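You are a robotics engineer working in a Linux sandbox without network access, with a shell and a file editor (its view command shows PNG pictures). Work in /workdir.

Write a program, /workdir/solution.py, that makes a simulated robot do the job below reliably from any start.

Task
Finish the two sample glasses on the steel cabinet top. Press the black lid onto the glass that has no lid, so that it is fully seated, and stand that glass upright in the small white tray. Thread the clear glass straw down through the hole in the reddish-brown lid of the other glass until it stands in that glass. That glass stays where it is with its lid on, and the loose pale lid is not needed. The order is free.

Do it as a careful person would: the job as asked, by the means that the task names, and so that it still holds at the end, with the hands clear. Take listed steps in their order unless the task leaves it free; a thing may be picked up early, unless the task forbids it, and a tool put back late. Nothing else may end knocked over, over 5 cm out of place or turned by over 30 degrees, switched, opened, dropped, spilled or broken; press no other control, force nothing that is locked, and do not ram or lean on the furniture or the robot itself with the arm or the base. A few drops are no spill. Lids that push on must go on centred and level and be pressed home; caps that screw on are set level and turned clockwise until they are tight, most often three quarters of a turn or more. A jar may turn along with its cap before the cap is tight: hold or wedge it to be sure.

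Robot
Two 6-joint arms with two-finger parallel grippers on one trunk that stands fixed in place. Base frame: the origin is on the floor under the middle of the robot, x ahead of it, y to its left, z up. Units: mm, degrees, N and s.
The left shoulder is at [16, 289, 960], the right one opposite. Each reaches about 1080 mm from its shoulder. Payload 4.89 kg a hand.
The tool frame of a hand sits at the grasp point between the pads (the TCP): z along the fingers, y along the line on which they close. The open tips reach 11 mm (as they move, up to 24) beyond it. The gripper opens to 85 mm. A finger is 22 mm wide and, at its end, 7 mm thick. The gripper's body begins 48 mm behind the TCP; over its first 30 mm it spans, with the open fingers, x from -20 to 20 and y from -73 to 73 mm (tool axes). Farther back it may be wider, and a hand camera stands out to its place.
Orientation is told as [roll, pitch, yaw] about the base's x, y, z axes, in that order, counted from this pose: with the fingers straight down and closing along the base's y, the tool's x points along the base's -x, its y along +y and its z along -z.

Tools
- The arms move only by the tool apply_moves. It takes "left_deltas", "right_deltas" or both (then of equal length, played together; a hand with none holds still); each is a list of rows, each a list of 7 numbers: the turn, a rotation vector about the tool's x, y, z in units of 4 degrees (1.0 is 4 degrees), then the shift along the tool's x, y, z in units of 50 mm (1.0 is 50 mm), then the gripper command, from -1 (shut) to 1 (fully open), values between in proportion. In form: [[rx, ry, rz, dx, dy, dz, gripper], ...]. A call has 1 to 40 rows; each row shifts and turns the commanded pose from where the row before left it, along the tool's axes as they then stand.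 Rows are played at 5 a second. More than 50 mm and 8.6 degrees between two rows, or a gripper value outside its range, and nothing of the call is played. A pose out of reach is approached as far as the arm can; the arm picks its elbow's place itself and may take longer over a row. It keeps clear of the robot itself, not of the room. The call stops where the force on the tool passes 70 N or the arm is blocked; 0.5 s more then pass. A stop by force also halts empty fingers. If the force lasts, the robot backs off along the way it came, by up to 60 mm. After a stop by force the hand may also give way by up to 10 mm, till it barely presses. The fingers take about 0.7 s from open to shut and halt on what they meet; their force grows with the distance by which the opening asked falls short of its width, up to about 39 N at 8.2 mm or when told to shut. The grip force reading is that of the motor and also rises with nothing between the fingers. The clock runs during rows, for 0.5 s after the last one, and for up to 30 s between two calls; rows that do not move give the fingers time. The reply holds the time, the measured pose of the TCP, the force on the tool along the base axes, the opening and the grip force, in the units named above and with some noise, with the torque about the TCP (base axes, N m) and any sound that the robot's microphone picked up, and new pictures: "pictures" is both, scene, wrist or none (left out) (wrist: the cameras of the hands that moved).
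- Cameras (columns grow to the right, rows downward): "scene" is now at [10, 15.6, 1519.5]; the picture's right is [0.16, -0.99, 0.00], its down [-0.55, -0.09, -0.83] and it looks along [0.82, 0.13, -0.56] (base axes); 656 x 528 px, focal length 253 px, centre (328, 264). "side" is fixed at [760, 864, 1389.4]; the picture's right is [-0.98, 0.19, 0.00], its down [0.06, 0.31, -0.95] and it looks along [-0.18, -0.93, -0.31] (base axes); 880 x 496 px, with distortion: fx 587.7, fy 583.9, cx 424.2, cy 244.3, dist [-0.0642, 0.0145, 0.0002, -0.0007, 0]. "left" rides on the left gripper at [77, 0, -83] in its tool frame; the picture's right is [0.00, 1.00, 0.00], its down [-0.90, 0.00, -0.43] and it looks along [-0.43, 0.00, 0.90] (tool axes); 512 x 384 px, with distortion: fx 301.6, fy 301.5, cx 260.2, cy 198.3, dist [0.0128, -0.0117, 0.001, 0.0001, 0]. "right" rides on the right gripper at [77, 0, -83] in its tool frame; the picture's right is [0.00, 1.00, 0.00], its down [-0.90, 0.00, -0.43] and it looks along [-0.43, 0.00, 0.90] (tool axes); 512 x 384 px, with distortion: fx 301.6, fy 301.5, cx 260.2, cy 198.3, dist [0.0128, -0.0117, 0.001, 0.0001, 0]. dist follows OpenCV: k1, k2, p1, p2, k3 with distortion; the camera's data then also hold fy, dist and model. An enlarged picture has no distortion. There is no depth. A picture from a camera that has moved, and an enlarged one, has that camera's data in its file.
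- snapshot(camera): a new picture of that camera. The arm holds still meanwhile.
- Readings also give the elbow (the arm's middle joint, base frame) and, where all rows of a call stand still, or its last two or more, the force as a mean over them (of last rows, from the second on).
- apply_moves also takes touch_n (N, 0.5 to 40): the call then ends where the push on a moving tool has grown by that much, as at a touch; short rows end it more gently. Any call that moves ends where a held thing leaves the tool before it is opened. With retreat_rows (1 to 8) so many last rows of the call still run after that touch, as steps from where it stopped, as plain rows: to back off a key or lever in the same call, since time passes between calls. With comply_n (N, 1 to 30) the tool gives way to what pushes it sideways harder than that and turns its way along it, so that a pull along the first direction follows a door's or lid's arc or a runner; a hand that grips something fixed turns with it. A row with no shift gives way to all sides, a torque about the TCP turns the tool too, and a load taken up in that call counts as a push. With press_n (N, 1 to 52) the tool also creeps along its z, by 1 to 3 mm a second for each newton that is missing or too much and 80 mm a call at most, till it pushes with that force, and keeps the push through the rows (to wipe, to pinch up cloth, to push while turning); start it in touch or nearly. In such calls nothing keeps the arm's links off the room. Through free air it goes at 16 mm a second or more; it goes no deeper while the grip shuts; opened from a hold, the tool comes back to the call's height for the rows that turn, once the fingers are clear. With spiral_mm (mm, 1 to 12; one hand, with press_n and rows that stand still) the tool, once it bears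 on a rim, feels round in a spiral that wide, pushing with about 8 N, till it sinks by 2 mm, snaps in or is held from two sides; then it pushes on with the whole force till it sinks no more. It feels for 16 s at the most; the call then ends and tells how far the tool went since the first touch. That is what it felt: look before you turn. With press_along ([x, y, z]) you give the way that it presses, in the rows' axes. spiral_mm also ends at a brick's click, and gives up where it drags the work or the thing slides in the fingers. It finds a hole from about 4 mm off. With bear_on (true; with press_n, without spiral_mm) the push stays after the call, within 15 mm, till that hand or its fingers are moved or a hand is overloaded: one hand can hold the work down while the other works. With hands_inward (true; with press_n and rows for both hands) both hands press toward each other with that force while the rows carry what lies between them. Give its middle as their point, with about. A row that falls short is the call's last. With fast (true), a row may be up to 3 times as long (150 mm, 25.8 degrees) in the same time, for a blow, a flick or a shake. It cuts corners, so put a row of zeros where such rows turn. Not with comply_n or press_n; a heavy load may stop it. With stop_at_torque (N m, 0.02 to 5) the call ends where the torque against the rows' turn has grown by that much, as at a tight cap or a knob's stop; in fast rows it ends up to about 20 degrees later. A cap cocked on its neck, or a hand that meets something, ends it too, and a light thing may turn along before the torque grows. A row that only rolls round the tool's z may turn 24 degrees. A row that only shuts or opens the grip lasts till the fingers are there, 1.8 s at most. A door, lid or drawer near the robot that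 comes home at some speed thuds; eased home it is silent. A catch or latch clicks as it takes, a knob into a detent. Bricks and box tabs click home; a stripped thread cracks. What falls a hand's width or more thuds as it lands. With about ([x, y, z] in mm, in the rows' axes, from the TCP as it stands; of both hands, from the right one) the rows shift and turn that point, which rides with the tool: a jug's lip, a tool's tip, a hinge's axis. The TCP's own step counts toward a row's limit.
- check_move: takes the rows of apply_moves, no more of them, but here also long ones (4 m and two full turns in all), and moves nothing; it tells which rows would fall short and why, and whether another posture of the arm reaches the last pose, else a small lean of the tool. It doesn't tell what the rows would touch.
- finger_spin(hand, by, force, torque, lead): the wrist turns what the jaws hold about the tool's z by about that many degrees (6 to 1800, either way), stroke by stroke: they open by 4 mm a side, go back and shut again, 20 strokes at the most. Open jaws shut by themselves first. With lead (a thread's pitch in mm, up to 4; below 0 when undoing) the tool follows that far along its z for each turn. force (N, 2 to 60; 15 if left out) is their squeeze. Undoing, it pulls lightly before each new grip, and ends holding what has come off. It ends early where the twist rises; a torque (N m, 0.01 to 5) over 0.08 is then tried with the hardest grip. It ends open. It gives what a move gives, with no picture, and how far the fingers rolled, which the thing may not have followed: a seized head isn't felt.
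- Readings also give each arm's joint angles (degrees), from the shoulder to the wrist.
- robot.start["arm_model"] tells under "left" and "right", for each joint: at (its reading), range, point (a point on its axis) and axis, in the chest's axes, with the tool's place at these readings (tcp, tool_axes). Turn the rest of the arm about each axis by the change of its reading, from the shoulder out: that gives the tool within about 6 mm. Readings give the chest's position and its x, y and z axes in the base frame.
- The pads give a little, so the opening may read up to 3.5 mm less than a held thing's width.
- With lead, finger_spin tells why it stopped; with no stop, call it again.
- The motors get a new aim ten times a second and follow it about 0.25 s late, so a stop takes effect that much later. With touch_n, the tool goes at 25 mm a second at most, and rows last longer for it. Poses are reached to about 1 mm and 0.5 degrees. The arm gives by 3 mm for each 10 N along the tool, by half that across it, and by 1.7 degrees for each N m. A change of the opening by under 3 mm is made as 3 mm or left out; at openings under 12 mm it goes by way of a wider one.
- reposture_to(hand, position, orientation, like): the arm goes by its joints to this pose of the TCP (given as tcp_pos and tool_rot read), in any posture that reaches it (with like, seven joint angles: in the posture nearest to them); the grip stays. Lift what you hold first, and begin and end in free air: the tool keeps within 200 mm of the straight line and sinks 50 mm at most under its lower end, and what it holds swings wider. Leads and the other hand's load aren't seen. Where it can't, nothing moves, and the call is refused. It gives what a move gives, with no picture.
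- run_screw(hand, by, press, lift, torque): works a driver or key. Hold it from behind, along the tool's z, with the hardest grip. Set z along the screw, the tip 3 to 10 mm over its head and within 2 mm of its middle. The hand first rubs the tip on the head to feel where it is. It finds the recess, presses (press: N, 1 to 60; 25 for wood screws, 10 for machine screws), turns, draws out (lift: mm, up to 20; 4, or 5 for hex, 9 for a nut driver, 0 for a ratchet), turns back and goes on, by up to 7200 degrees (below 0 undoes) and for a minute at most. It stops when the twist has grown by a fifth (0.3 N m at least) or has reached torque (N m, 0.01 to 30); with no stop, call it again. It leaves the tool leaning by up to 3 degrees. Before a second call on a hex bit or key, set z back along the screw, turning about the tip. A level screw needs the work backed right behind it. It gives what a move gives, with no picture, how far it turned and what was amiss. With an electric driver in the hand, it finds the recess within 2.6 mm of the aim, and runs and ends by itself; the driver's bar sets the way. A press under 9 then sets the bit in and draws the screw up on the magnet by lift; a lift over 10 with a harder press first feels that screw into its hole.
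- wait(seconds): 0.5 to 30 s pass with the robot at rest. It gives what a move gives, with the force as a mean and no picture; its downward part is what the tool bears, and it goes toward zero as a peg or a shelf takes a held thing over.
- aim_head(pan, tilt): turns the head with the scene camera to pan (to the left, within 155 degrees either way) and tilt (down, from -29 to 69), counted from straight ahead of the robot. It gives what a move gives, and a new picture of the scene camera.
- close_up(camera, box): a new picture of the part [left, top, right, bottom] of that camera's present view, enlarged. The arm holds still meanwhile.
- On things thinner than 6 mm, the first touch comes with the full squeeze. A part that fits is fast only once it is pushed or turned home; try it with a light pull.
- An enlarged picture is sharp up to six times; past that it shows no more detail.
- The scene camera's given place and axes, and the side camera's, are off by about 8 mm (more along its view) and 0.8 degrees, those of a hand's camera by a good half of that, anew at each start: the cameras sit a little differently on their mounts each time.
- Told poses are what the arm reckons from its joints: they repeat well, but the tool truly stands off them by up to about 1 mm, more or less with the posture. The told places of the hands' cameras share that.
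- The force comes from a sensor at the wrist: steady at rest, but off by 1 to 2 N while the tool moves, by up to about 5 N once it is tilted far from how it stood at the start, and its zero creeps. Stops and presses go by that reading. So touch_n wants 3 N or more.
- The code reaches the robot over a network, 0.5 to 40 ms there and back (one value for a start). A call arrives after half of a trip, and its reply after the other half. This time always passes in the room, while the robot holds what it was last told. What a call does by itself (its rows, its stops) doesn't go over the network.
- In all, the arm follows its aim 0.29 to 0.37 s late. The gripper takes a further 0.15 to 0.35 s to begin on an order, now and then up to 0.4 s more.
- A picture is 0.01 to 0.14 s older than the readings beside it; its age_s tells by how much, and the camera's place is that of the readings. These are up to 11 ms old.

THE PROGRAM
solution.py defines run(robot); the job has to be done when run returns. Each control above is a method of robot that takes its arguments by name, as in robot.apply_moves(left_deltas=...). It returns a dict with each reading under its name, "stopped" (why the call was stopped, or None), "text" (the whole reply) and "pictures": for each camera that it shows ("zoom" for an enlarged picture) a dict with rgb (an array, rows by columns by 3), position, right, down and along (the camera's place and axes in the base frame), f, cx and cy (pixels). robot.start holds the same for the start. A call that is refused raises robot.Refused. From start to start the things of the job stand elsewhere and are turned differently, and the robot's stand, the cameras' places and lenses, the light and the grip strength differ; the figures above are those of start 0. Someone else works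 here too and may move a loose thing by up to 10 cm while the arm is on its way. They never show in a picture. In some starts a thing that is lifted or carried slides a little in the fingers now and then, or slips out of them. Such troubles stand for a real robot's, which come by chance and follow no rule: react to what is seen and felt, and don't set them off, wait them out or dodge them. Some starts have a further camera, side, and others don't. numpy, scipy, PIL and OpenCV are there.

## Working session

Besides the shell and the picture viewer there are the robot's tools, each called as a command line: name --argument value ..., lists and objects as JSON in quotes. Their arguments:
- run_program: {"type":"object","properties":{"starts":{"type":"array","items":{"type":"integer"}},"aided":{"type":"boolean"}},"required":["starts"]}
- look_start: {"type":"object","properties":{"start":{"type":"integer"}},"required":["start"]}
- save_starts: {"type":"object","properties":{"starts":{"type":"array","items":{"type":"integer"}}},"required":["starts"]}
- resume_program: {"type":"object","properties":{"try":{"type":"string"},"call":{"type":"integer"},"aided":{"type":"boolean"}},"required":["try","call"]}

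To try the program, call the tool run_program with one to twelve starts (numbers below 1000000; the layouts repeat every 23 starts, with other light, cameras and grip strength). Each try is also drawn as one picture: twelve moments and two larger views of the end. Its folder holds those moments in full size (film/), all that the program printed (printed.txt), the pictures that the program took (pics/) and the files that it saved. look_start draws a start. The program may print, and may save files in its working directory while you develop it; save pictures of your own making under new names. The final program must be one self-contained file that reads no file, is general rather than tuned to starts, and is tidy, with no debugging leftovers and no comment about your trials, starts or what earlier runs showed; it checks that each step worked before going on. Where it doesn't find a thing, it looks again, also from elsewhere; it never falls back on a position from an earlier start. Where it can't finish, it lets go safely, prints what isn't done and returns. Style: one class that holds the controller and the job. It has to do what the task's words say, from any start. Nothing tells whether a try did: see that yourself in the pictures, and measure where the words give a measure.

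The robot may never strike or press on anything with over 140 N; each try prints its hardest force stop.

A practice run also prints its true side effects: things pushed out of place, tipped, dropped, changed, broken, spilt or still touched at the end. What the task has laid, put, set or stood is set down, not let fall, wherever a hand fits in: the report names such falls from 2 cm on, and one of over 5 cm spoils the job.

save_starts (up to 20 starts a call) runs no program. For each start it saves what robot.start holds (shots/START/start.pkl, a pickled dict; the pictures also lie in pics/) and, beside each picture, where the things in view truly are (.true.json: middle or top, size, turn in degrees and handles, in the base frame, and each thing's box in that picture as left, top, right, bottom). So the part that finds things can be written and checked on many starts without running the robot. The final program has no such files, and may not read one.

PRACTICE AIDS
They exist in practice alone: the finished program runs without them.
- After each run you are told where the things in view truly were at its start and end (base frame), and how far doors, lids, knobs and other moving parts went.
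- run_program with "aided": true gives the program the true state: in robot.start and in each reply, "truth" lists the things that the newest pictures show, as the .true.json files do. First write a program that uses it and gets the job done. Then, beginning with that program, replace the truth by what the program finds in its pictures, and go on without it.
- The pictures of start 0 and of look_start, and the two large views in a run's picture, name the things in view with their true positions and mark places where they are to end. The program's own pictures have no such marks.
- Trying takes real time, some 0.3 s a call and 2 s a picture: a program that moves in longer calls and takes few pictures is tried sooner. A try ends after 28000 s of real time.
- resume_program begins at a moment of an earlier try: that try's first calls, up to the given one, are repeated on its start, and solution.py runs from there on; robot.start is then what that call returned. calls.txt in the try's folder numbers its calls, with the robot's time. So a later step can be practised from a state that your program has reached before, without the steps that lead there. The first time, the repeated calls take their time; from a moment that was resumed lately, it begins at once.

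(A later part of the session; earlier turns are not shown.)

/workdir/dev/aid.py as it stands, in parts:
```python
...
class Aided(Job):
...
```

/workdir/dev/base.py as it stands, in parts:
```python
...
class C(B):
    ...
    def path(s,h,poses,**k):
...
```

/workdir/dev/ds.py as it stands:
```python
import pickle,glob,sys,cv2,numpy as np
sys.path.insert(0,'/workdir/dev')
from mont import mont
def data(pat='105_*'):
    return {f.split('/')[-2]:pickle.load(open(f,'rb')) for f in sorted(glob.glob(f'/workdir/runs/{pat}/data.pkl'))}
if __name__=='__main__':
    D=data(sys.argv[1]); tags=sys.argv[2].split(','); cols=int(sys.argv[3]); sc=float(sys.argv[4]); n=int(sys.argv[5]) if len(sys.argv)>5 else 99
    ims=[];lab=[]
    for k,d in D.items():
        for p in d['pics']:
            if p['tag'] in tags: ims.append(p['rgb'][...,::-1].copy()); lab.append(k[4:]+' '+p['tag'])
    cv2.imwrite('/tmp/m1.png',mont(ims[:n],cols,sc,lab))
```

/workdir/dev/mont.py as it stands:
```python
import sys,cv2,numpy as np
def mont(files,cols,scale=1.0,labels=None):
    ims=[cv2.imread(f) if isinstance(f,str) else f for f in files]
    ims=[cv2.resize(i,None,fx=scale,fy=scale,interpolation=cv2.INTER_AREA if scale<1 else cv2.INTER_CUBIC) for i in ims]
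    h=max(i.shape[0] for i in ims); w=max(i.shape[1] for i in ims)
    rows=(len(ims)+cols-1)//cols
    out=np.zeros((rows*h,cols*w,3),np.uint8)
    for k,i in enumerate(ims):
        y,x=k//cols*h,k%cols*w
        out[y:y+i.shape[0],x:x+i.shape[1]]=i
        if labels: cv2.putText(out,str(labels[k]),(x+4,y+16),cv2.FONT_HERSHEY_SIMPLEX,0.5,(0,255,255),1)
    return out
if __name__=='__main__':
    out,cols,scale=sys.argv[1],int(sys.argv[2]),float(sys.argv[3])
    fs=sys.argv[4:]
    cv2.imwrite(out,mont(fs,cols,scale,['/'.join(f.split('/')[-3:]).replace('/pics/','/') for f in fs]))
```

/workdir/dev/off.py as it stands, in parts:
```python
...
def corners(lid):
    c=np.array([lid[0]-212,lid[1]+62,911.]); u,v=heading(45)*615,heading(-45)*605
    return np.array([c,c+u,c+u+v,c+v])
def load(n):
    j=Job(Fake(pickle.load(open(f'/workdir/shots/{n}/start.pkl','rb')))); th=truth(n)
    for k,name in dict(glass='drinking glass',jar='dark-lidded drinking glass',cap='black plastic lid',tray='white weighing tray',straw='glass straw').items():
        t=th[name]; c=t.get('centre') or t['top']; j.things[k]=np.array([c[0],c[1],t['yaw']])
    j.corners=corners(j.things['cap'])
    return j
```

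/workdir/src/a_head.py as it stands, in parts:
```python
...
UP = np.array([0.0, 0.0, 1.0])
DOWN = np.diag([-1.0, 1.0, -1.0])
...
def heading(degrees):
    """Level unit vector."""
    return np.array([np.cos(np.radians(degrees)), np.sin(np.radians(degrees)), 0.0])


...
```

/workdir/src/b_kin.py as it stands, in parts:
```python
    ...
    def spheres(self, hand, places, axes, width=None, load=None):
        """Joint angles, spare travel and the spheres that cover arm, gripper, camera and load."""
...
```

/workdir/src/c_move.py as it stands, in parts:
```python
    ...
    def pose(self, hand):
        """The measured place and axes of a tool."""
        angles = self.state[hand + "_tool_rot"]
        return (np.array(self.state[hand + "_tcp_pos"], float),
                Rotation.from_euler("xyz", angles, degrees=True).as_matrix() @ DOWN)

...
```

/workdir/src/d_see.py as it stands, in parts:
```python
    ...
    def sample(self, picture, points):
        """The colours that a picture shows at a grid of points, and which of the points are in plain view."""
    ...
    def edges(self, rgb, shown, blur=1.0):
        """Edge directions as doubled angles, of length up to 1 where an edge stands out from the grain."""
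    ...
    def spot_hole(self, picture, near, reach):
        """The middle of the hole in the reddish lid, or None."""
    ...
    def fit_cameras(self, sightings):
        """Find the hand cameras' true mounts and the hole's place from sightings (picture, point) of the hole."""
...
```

View /tmp/m1.png

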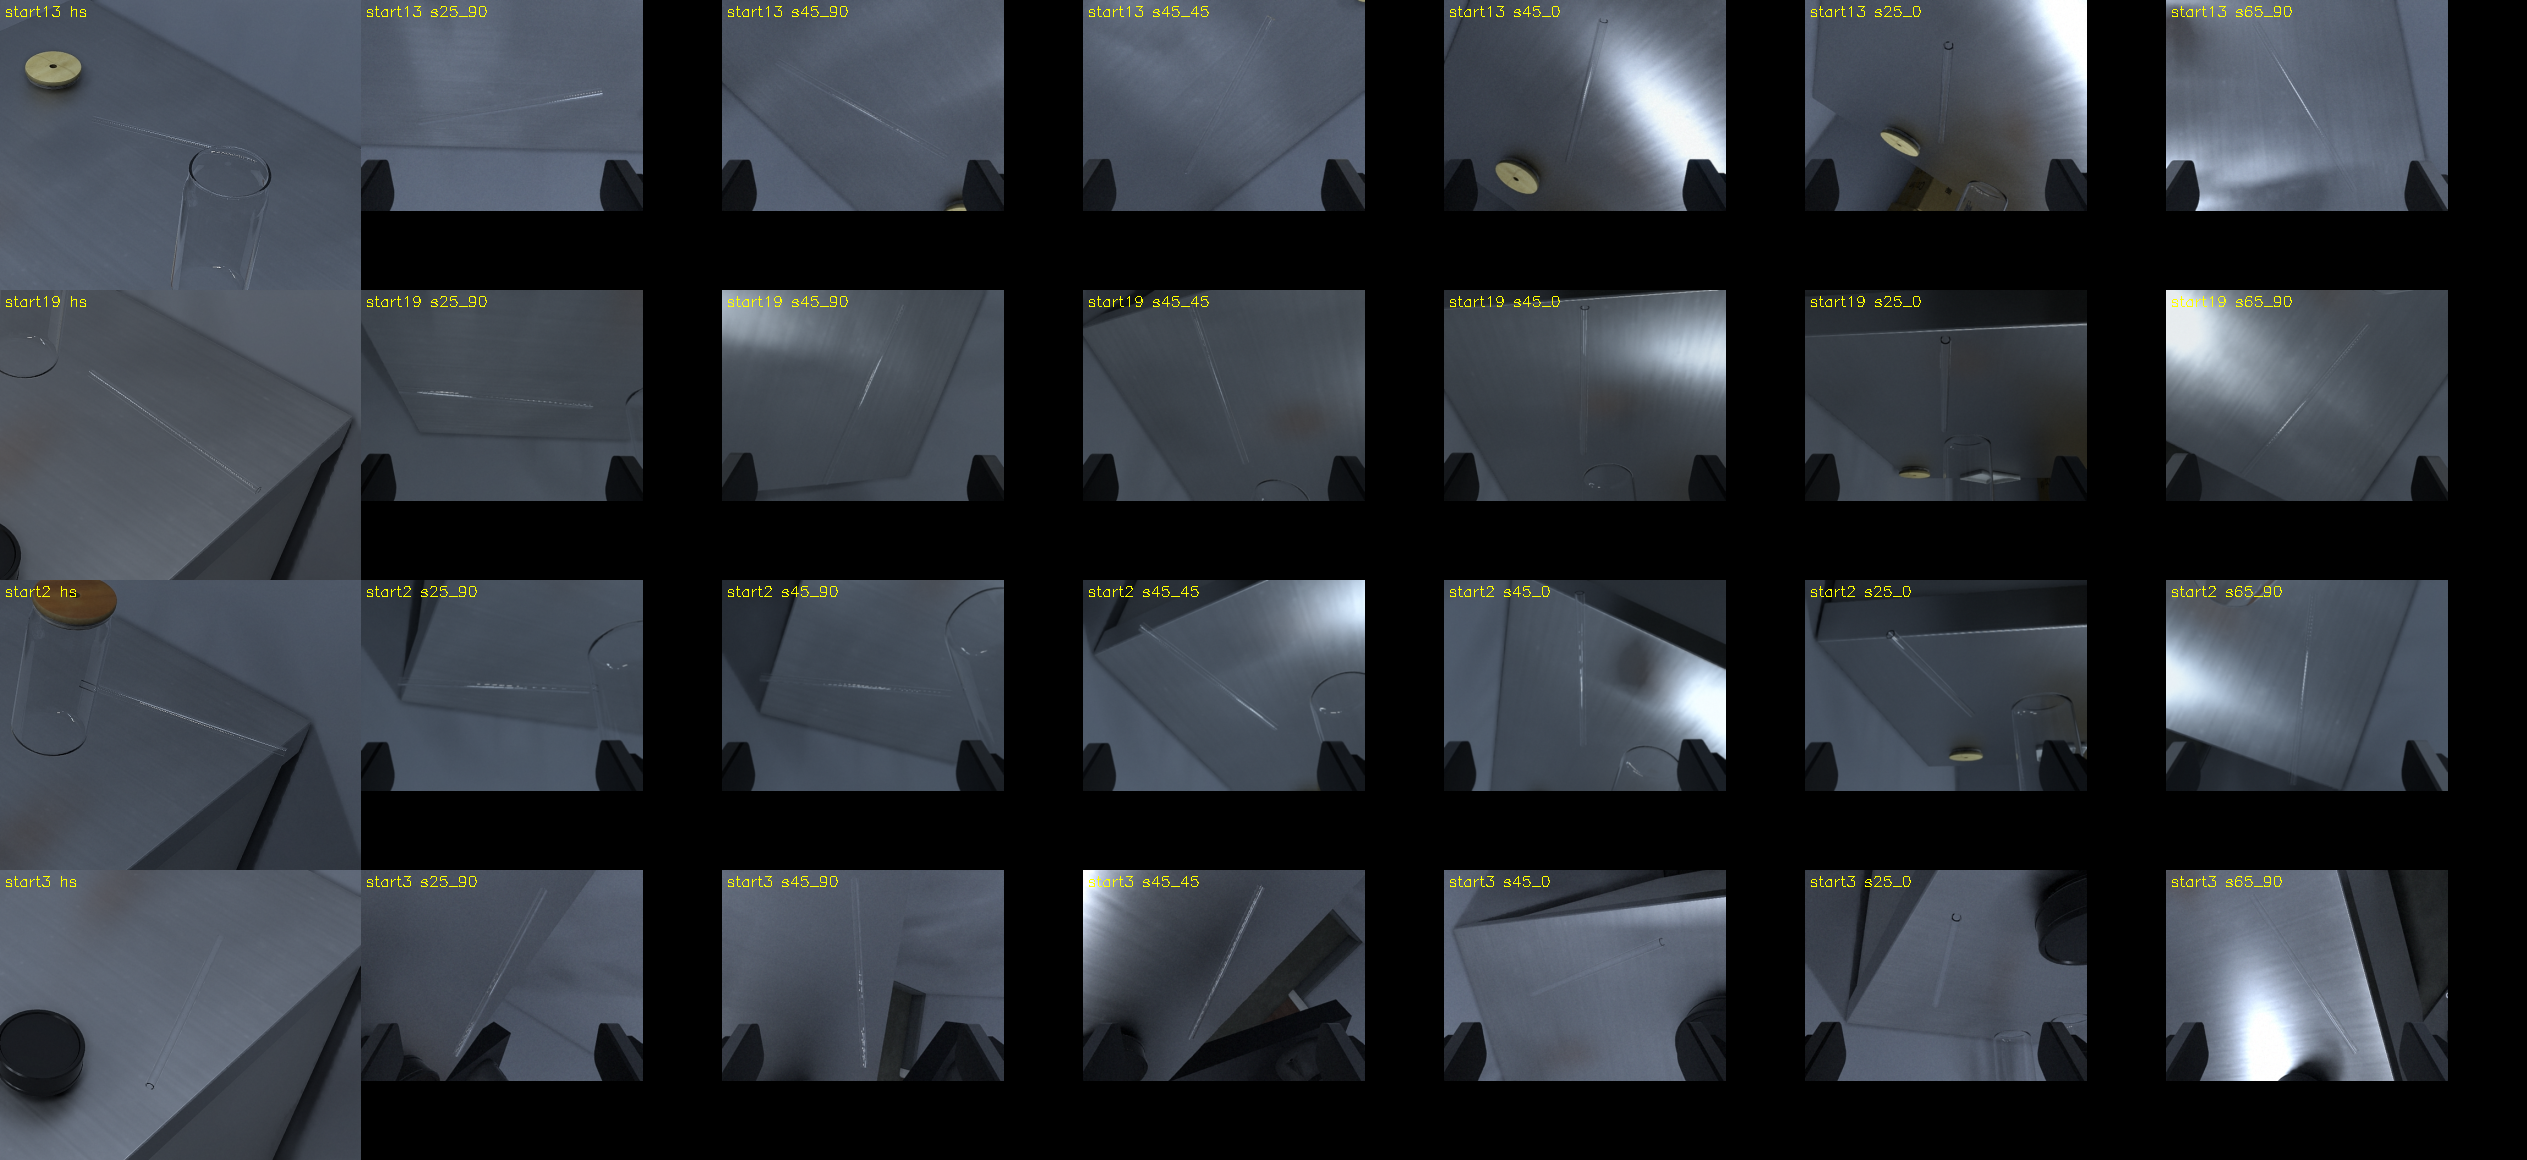

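View /workdir/runs/106_start2/film.png

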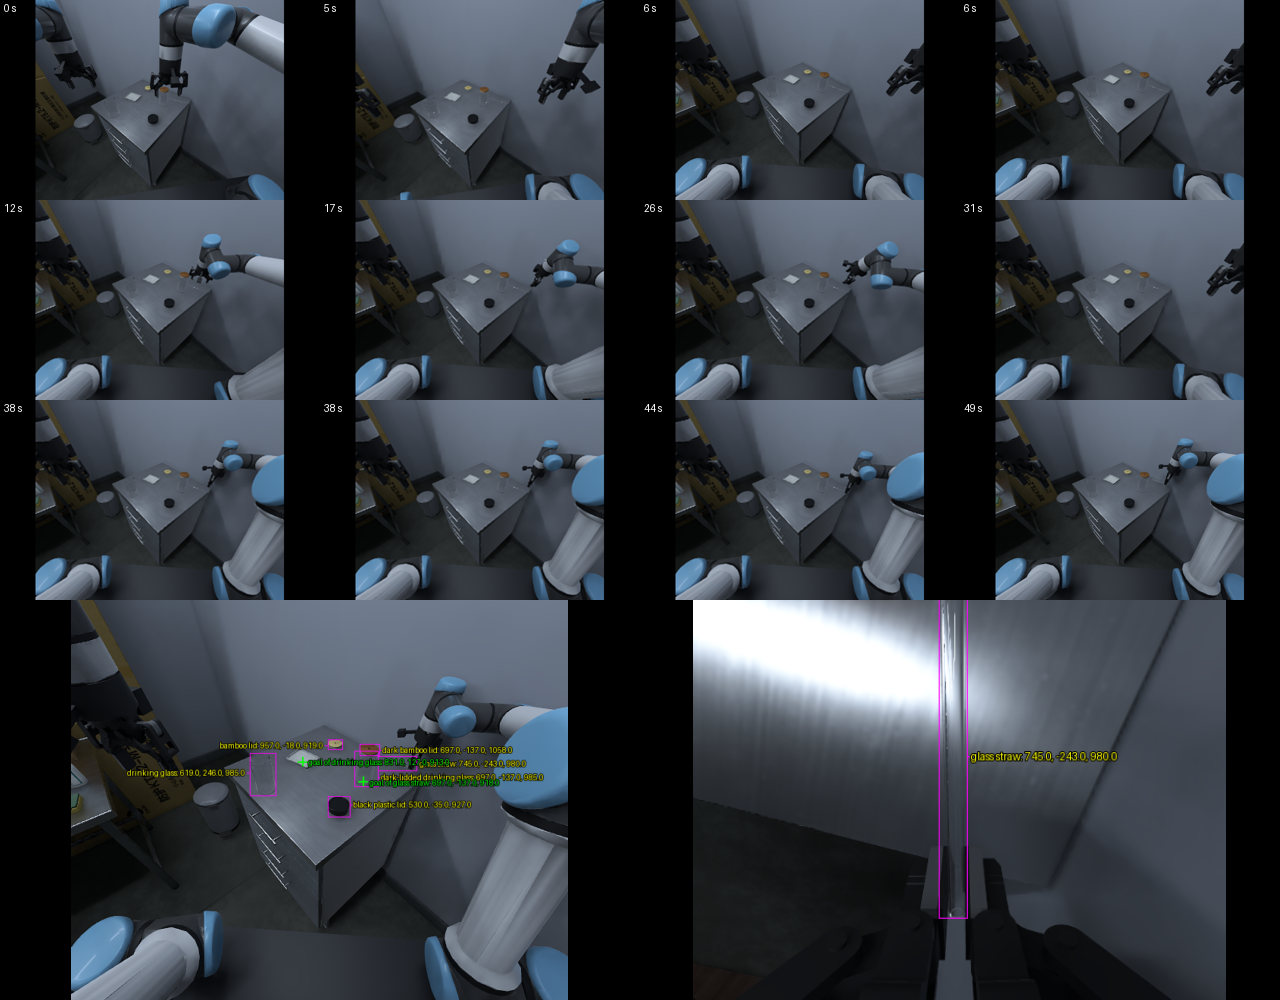

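```bash
cd /workdir; python - <<'E'
import sys; sys.path.insert(0,'dev')
from ds import *
D=data('106_*'); ims=[];lab=[]
for k in ('106_start13','106_start19','106_start3'):
    for p in D[k]['pics']:
        if p['tag'] in('hh','tip'): ims.append(p['rgb'][:384,:512,::-1].copy() if p['tag']=='tip' else p['rgb'][72:456,72:584,::-1].copy()); lab.append(k+p['tag'])
cv2.imwrite('/tmp/m1.png',mont(ims,4,0.95,lab))
E
cat > dev/r5.py <<'E'
def run(robot):
    j=Aided(robot); print(j.pose('right'),robot.start['right_joint angles'],robot.start['right_wrist_force'],robot.start['right_elbow'])
E
cat > solution.py <<'E'
def run(robot):
    print(robot.start['text'])
E
python - <<'E'
import json,numpy as np
T=json.load(open('/workdir/dev/tables.json')); print(np.round(T['2']))
import sys; sys.path.insert(0,'/workdir/dev')
from off import *
print(load(2).corners)
E
```

```text
[[ 272.   97.  911.]
 [ 741.  521.  911.]
 [1152.   67.  911.]
 [ 683. -357.  911.]]
[[ 318.    27.   911. ]
 [ 752.9  461.9  911. ]
 [1180.7   34.1  911. ]
 [ 745.8 -400.8  911. ]]
```

View /tmp/m1.png

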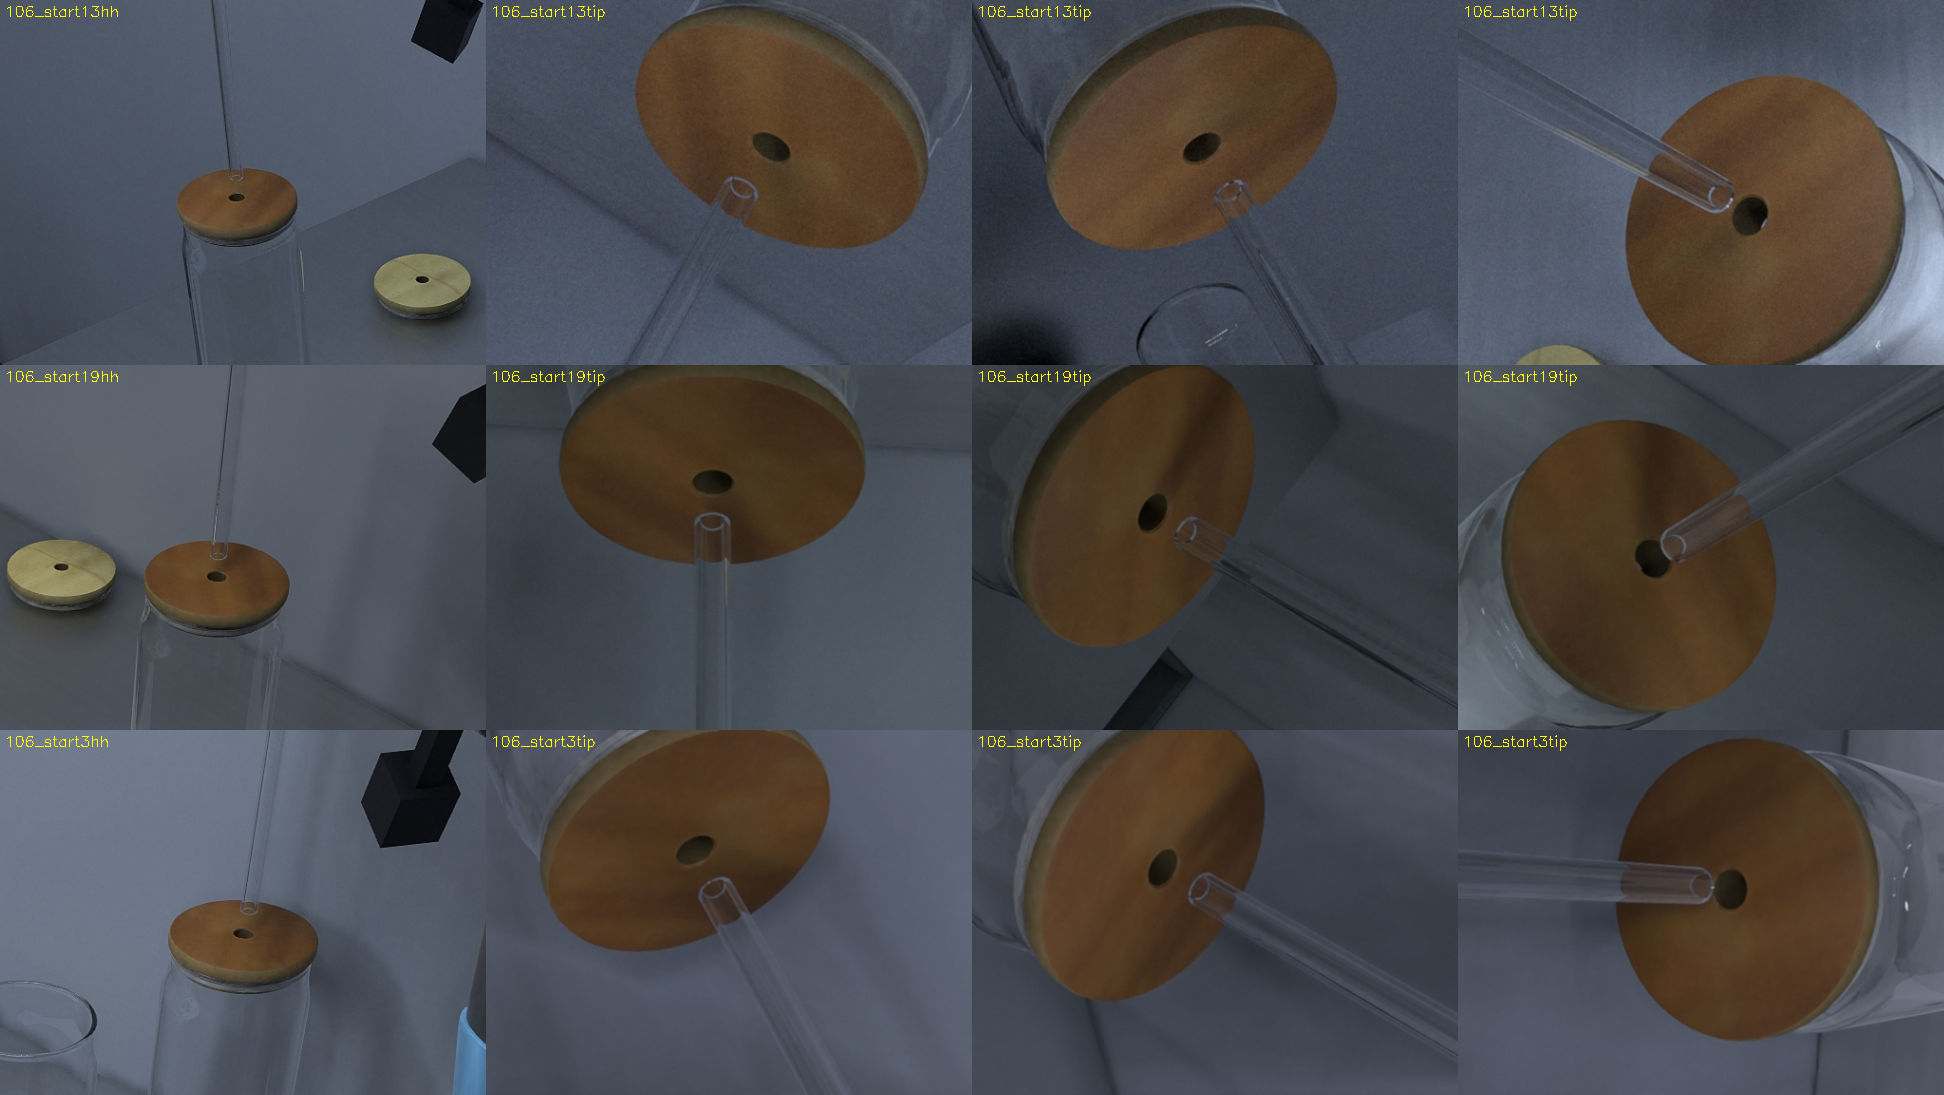

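resume_program --try "106_start2" --call 36 --aided true

```text
start 2: the program ran to its end; ended at 49 s after 0 calls; force stops 0; side effects: straw is still touched; picture: runs/107_start2/film.png
truly, at the start (base frame, mm): drinking glass middle [619.0, 246.0, 985.0], turned -163.0 degrees; white weighing tray top [831.0, 127.0, 913.0], turned -123.0 degrees; glass straw middle [729.0, -266.0, 915.0], turned 62.0 degrees; dark-lidded drinking glass middle [697.0, -137.0, 985.0], turned 101.0 degrees; black plastic lid middle [530.0, -35.0, 927.0], turned -45.0 degrees; dark bamboo lid middle [697.0, -137.0, 1058.0], turned 101.0 degrees
truly, at the end (base frame, mm): drinking glass middle [619.0, 246.0, 985.0], turned -163.0 degrees; white weighing tray top [831.0, 127.0, 913.0], turned -123.0 degrees; glass straw middle [745.0, -243.0, 980.0], turned 62.0 degrees; dark-lidded drinking glass middle [697.0, -137.0, 985.0], turned 101.0 degrees; dark bamboo lid middle [697.0, -137.0, 1058.0], turned 101.0 degrees; black plastic lid middle [530.0, -35.0, 927.0], turned -45.0 degrees; bamboo lid middle [957.0, -18.0, 919.0], turned -45.0 degrees
truly, parts that move: top supply cabinet drawer slides from 0 (shut) to 475 (open) mm: 0 at the start, 0 to 0 on the way, 0 at the end
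clock: 48.5
left_tcp_pos: [300.2, 330.0, 1259.6]
left_tool_rot: [-0.1, -0.2, -9.8]
left_wrist_force: [0.0, -0.7, 0.1]
left_wrist_torque: [0.09, -0.01, -0.01]
left_grip_width: 85.3
left_grip_force: 0.0
left_joint angles: [-11.1, -32.5, 0.0, 94.7, 62.3, 89.8, -20.9]
left_elbow: [-162.9, 369.0, 1318.1]
right_tcp_pos: [707.6, -314.1, 1001.5]
right_tool_rot: [0.3, 5.0, -117.8]
right_wrist_force: [-0.4, 0.9, -0.2]
right_wrist_torque: [-0.12, -0.08, -0.02]
right_grip_width: 7.6
right_grip_force: 31.9
right_joint angles: [-4.2, 21.4, 0.0, 86.0, 109.7, 85.5, 113.7]
right_elbow: [215.0, -423.9, 1356.0]
right joints allow a turn about the tool's z of: [60.0, -280.0]
the right forearm leant on something, up to 27 N
chest position: [-0.1, 0.2, 960.0]
chest axes: [[1.0, 0.0, 0.0003], [0.0, 1.0, -0.0001], [-0.0003, 0.0001, 1.0]]
head pan, tilt: [3.1, 45.1]
stops so far: 1
stopped in row 4 (right hand): the arm was blocked; the commanded pose is now the measured one
```

```bash
cd /workdir; cat > dev/v3.py <<'E'
import sys,time; sys.path.insert(0,'/workdir/dev')
from off import *
from ds import data
from mont import mont
ims=[];lab=[]
for k,d in data('105_*').items():
    n=int(k.split('start')[1]); j=load(n); T=j.things; j.things={}
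    P=lambda tag:[p for p in d['pics'] if p['tag']==tag]
    S=[(p,j.spot_hole(p,T['jar'],60)) for p in P('jar')]
    hole,miss=j.fit_cameras([s for s in S if s[1] is not None])
    # chart in 45deg frame
    u,v=heading(45),heading(-45); a=np.arange(100,1000,1.5); b=np.arange(-50,900,1.5)
    pts=a[:,None,None]*u+b[None,:,None]*v+911*UP
    E=0;N=0;M=0
    for p in P('top')+P('wide')+P('straw')+P('tray')+P('cap'):
        rgb,sh=j.sample(p,pts); E=E+j.edges(rgb,sh)*sh; N=N+sh; M=M+rgb*sh[...,None]
    E=E/np.maximum(N,2); M=M/np.maximum(N,1)[...,None]
    ca,cb=j.corners.mean(0)@u,j.corners.mean(0)@v
    pa=E.real[:,abs(b-cb)<300].mean(1); pb=-E.real[abs(a-ca)<300].mean(0)
    f=lambda p,x,c:(x[np.argmax(p*(abs(x-c)<70))],round(p[np.argmax(p*(abs(x-c)<70))],2))
    r=[f(pa,a,ca-307),f(pa,a,ca+307),f(pb,b,cb-302),f(pb,b,cb+302)]
    print(k,np.array(r).ravel(),'size',r[1][0]-r[0][0],r[3][0]-r[2][0],'dev',ca-307,cb+302)
    ims.append(np.clip(abs(E)*400,0,255).astype(np.uint8)[...,None].repeat(3,2)); lab.append(k)
cv2.imwrite('/tmp/m1.png',mont(ims,4,.75,lab))
j=load(2); ang,sp,c,r=j.spheres('right',np.array([707.6,-314.1,1001.5]),Rotation.from_euler('xyz',[0.3,5,-117.8],degrees=True).as_matrix()@DOWN)
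w=c[0]@heading(-45)+r; print(np.round(w))
E
python dev/v3.py
```

```text
105_start1 [236.5   0.5 856.    0.3 145.    0.8 749.5   0.5] size 619.5 604.5 dev 244.45183950935893 760.770598642227
105_start13 [190.    0.5 812.5   0.5 148.    0.7 749.5   0.3] size 622.5 601.5 dev 194.95436482630066 760.7705986422271
105_start2 [241.    0.8 859.    0.4 197.5   0.8 799.    0.5] size 618.0 601.5 dev 244.45183950935893 810.2680733252853
105_start3 [191.5   0.6 806.5   0.6 151.    0.6 743.5   0.4] size 615.0 592.5 dev 194.95436482630066 760.7705986422271
105_start5 [239.5   0.7 859.    0.6  98.5   0.4 701.5   0.5] size 619.5 603.0 dev 244.45183950935905 711.2731239591687
105_start6 [244.    0.6 856.    0.6 104.5   0.4 698.5   0.4] size 612.0 594.0 dev 245.1589462905456 710.5660171779823
105_start7 [190.    0.6 812.5   0.3 145.    0.4 748.    0.4] size 622.5 603.0 dev 194.95436482630066 760.7705986422271
105_start9 [193.    0.6 809.5   0.5 149.5   0.5 748.    0.5] size 616.5 598.5 dev 194.95436482630066 760.7705986422271
[313. 337. 360. 383. 407. 430. 506. 546. 586. 626. 665. 705. 745. 785. 795. 763. 731. 699. 684. 729. 774. 773. 772. 771. 771. 770. 752. 765. 731. 731. 771. 775. 778.
 788. 798. 783. 682. 686. 691. 689. 690. 714.]
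```

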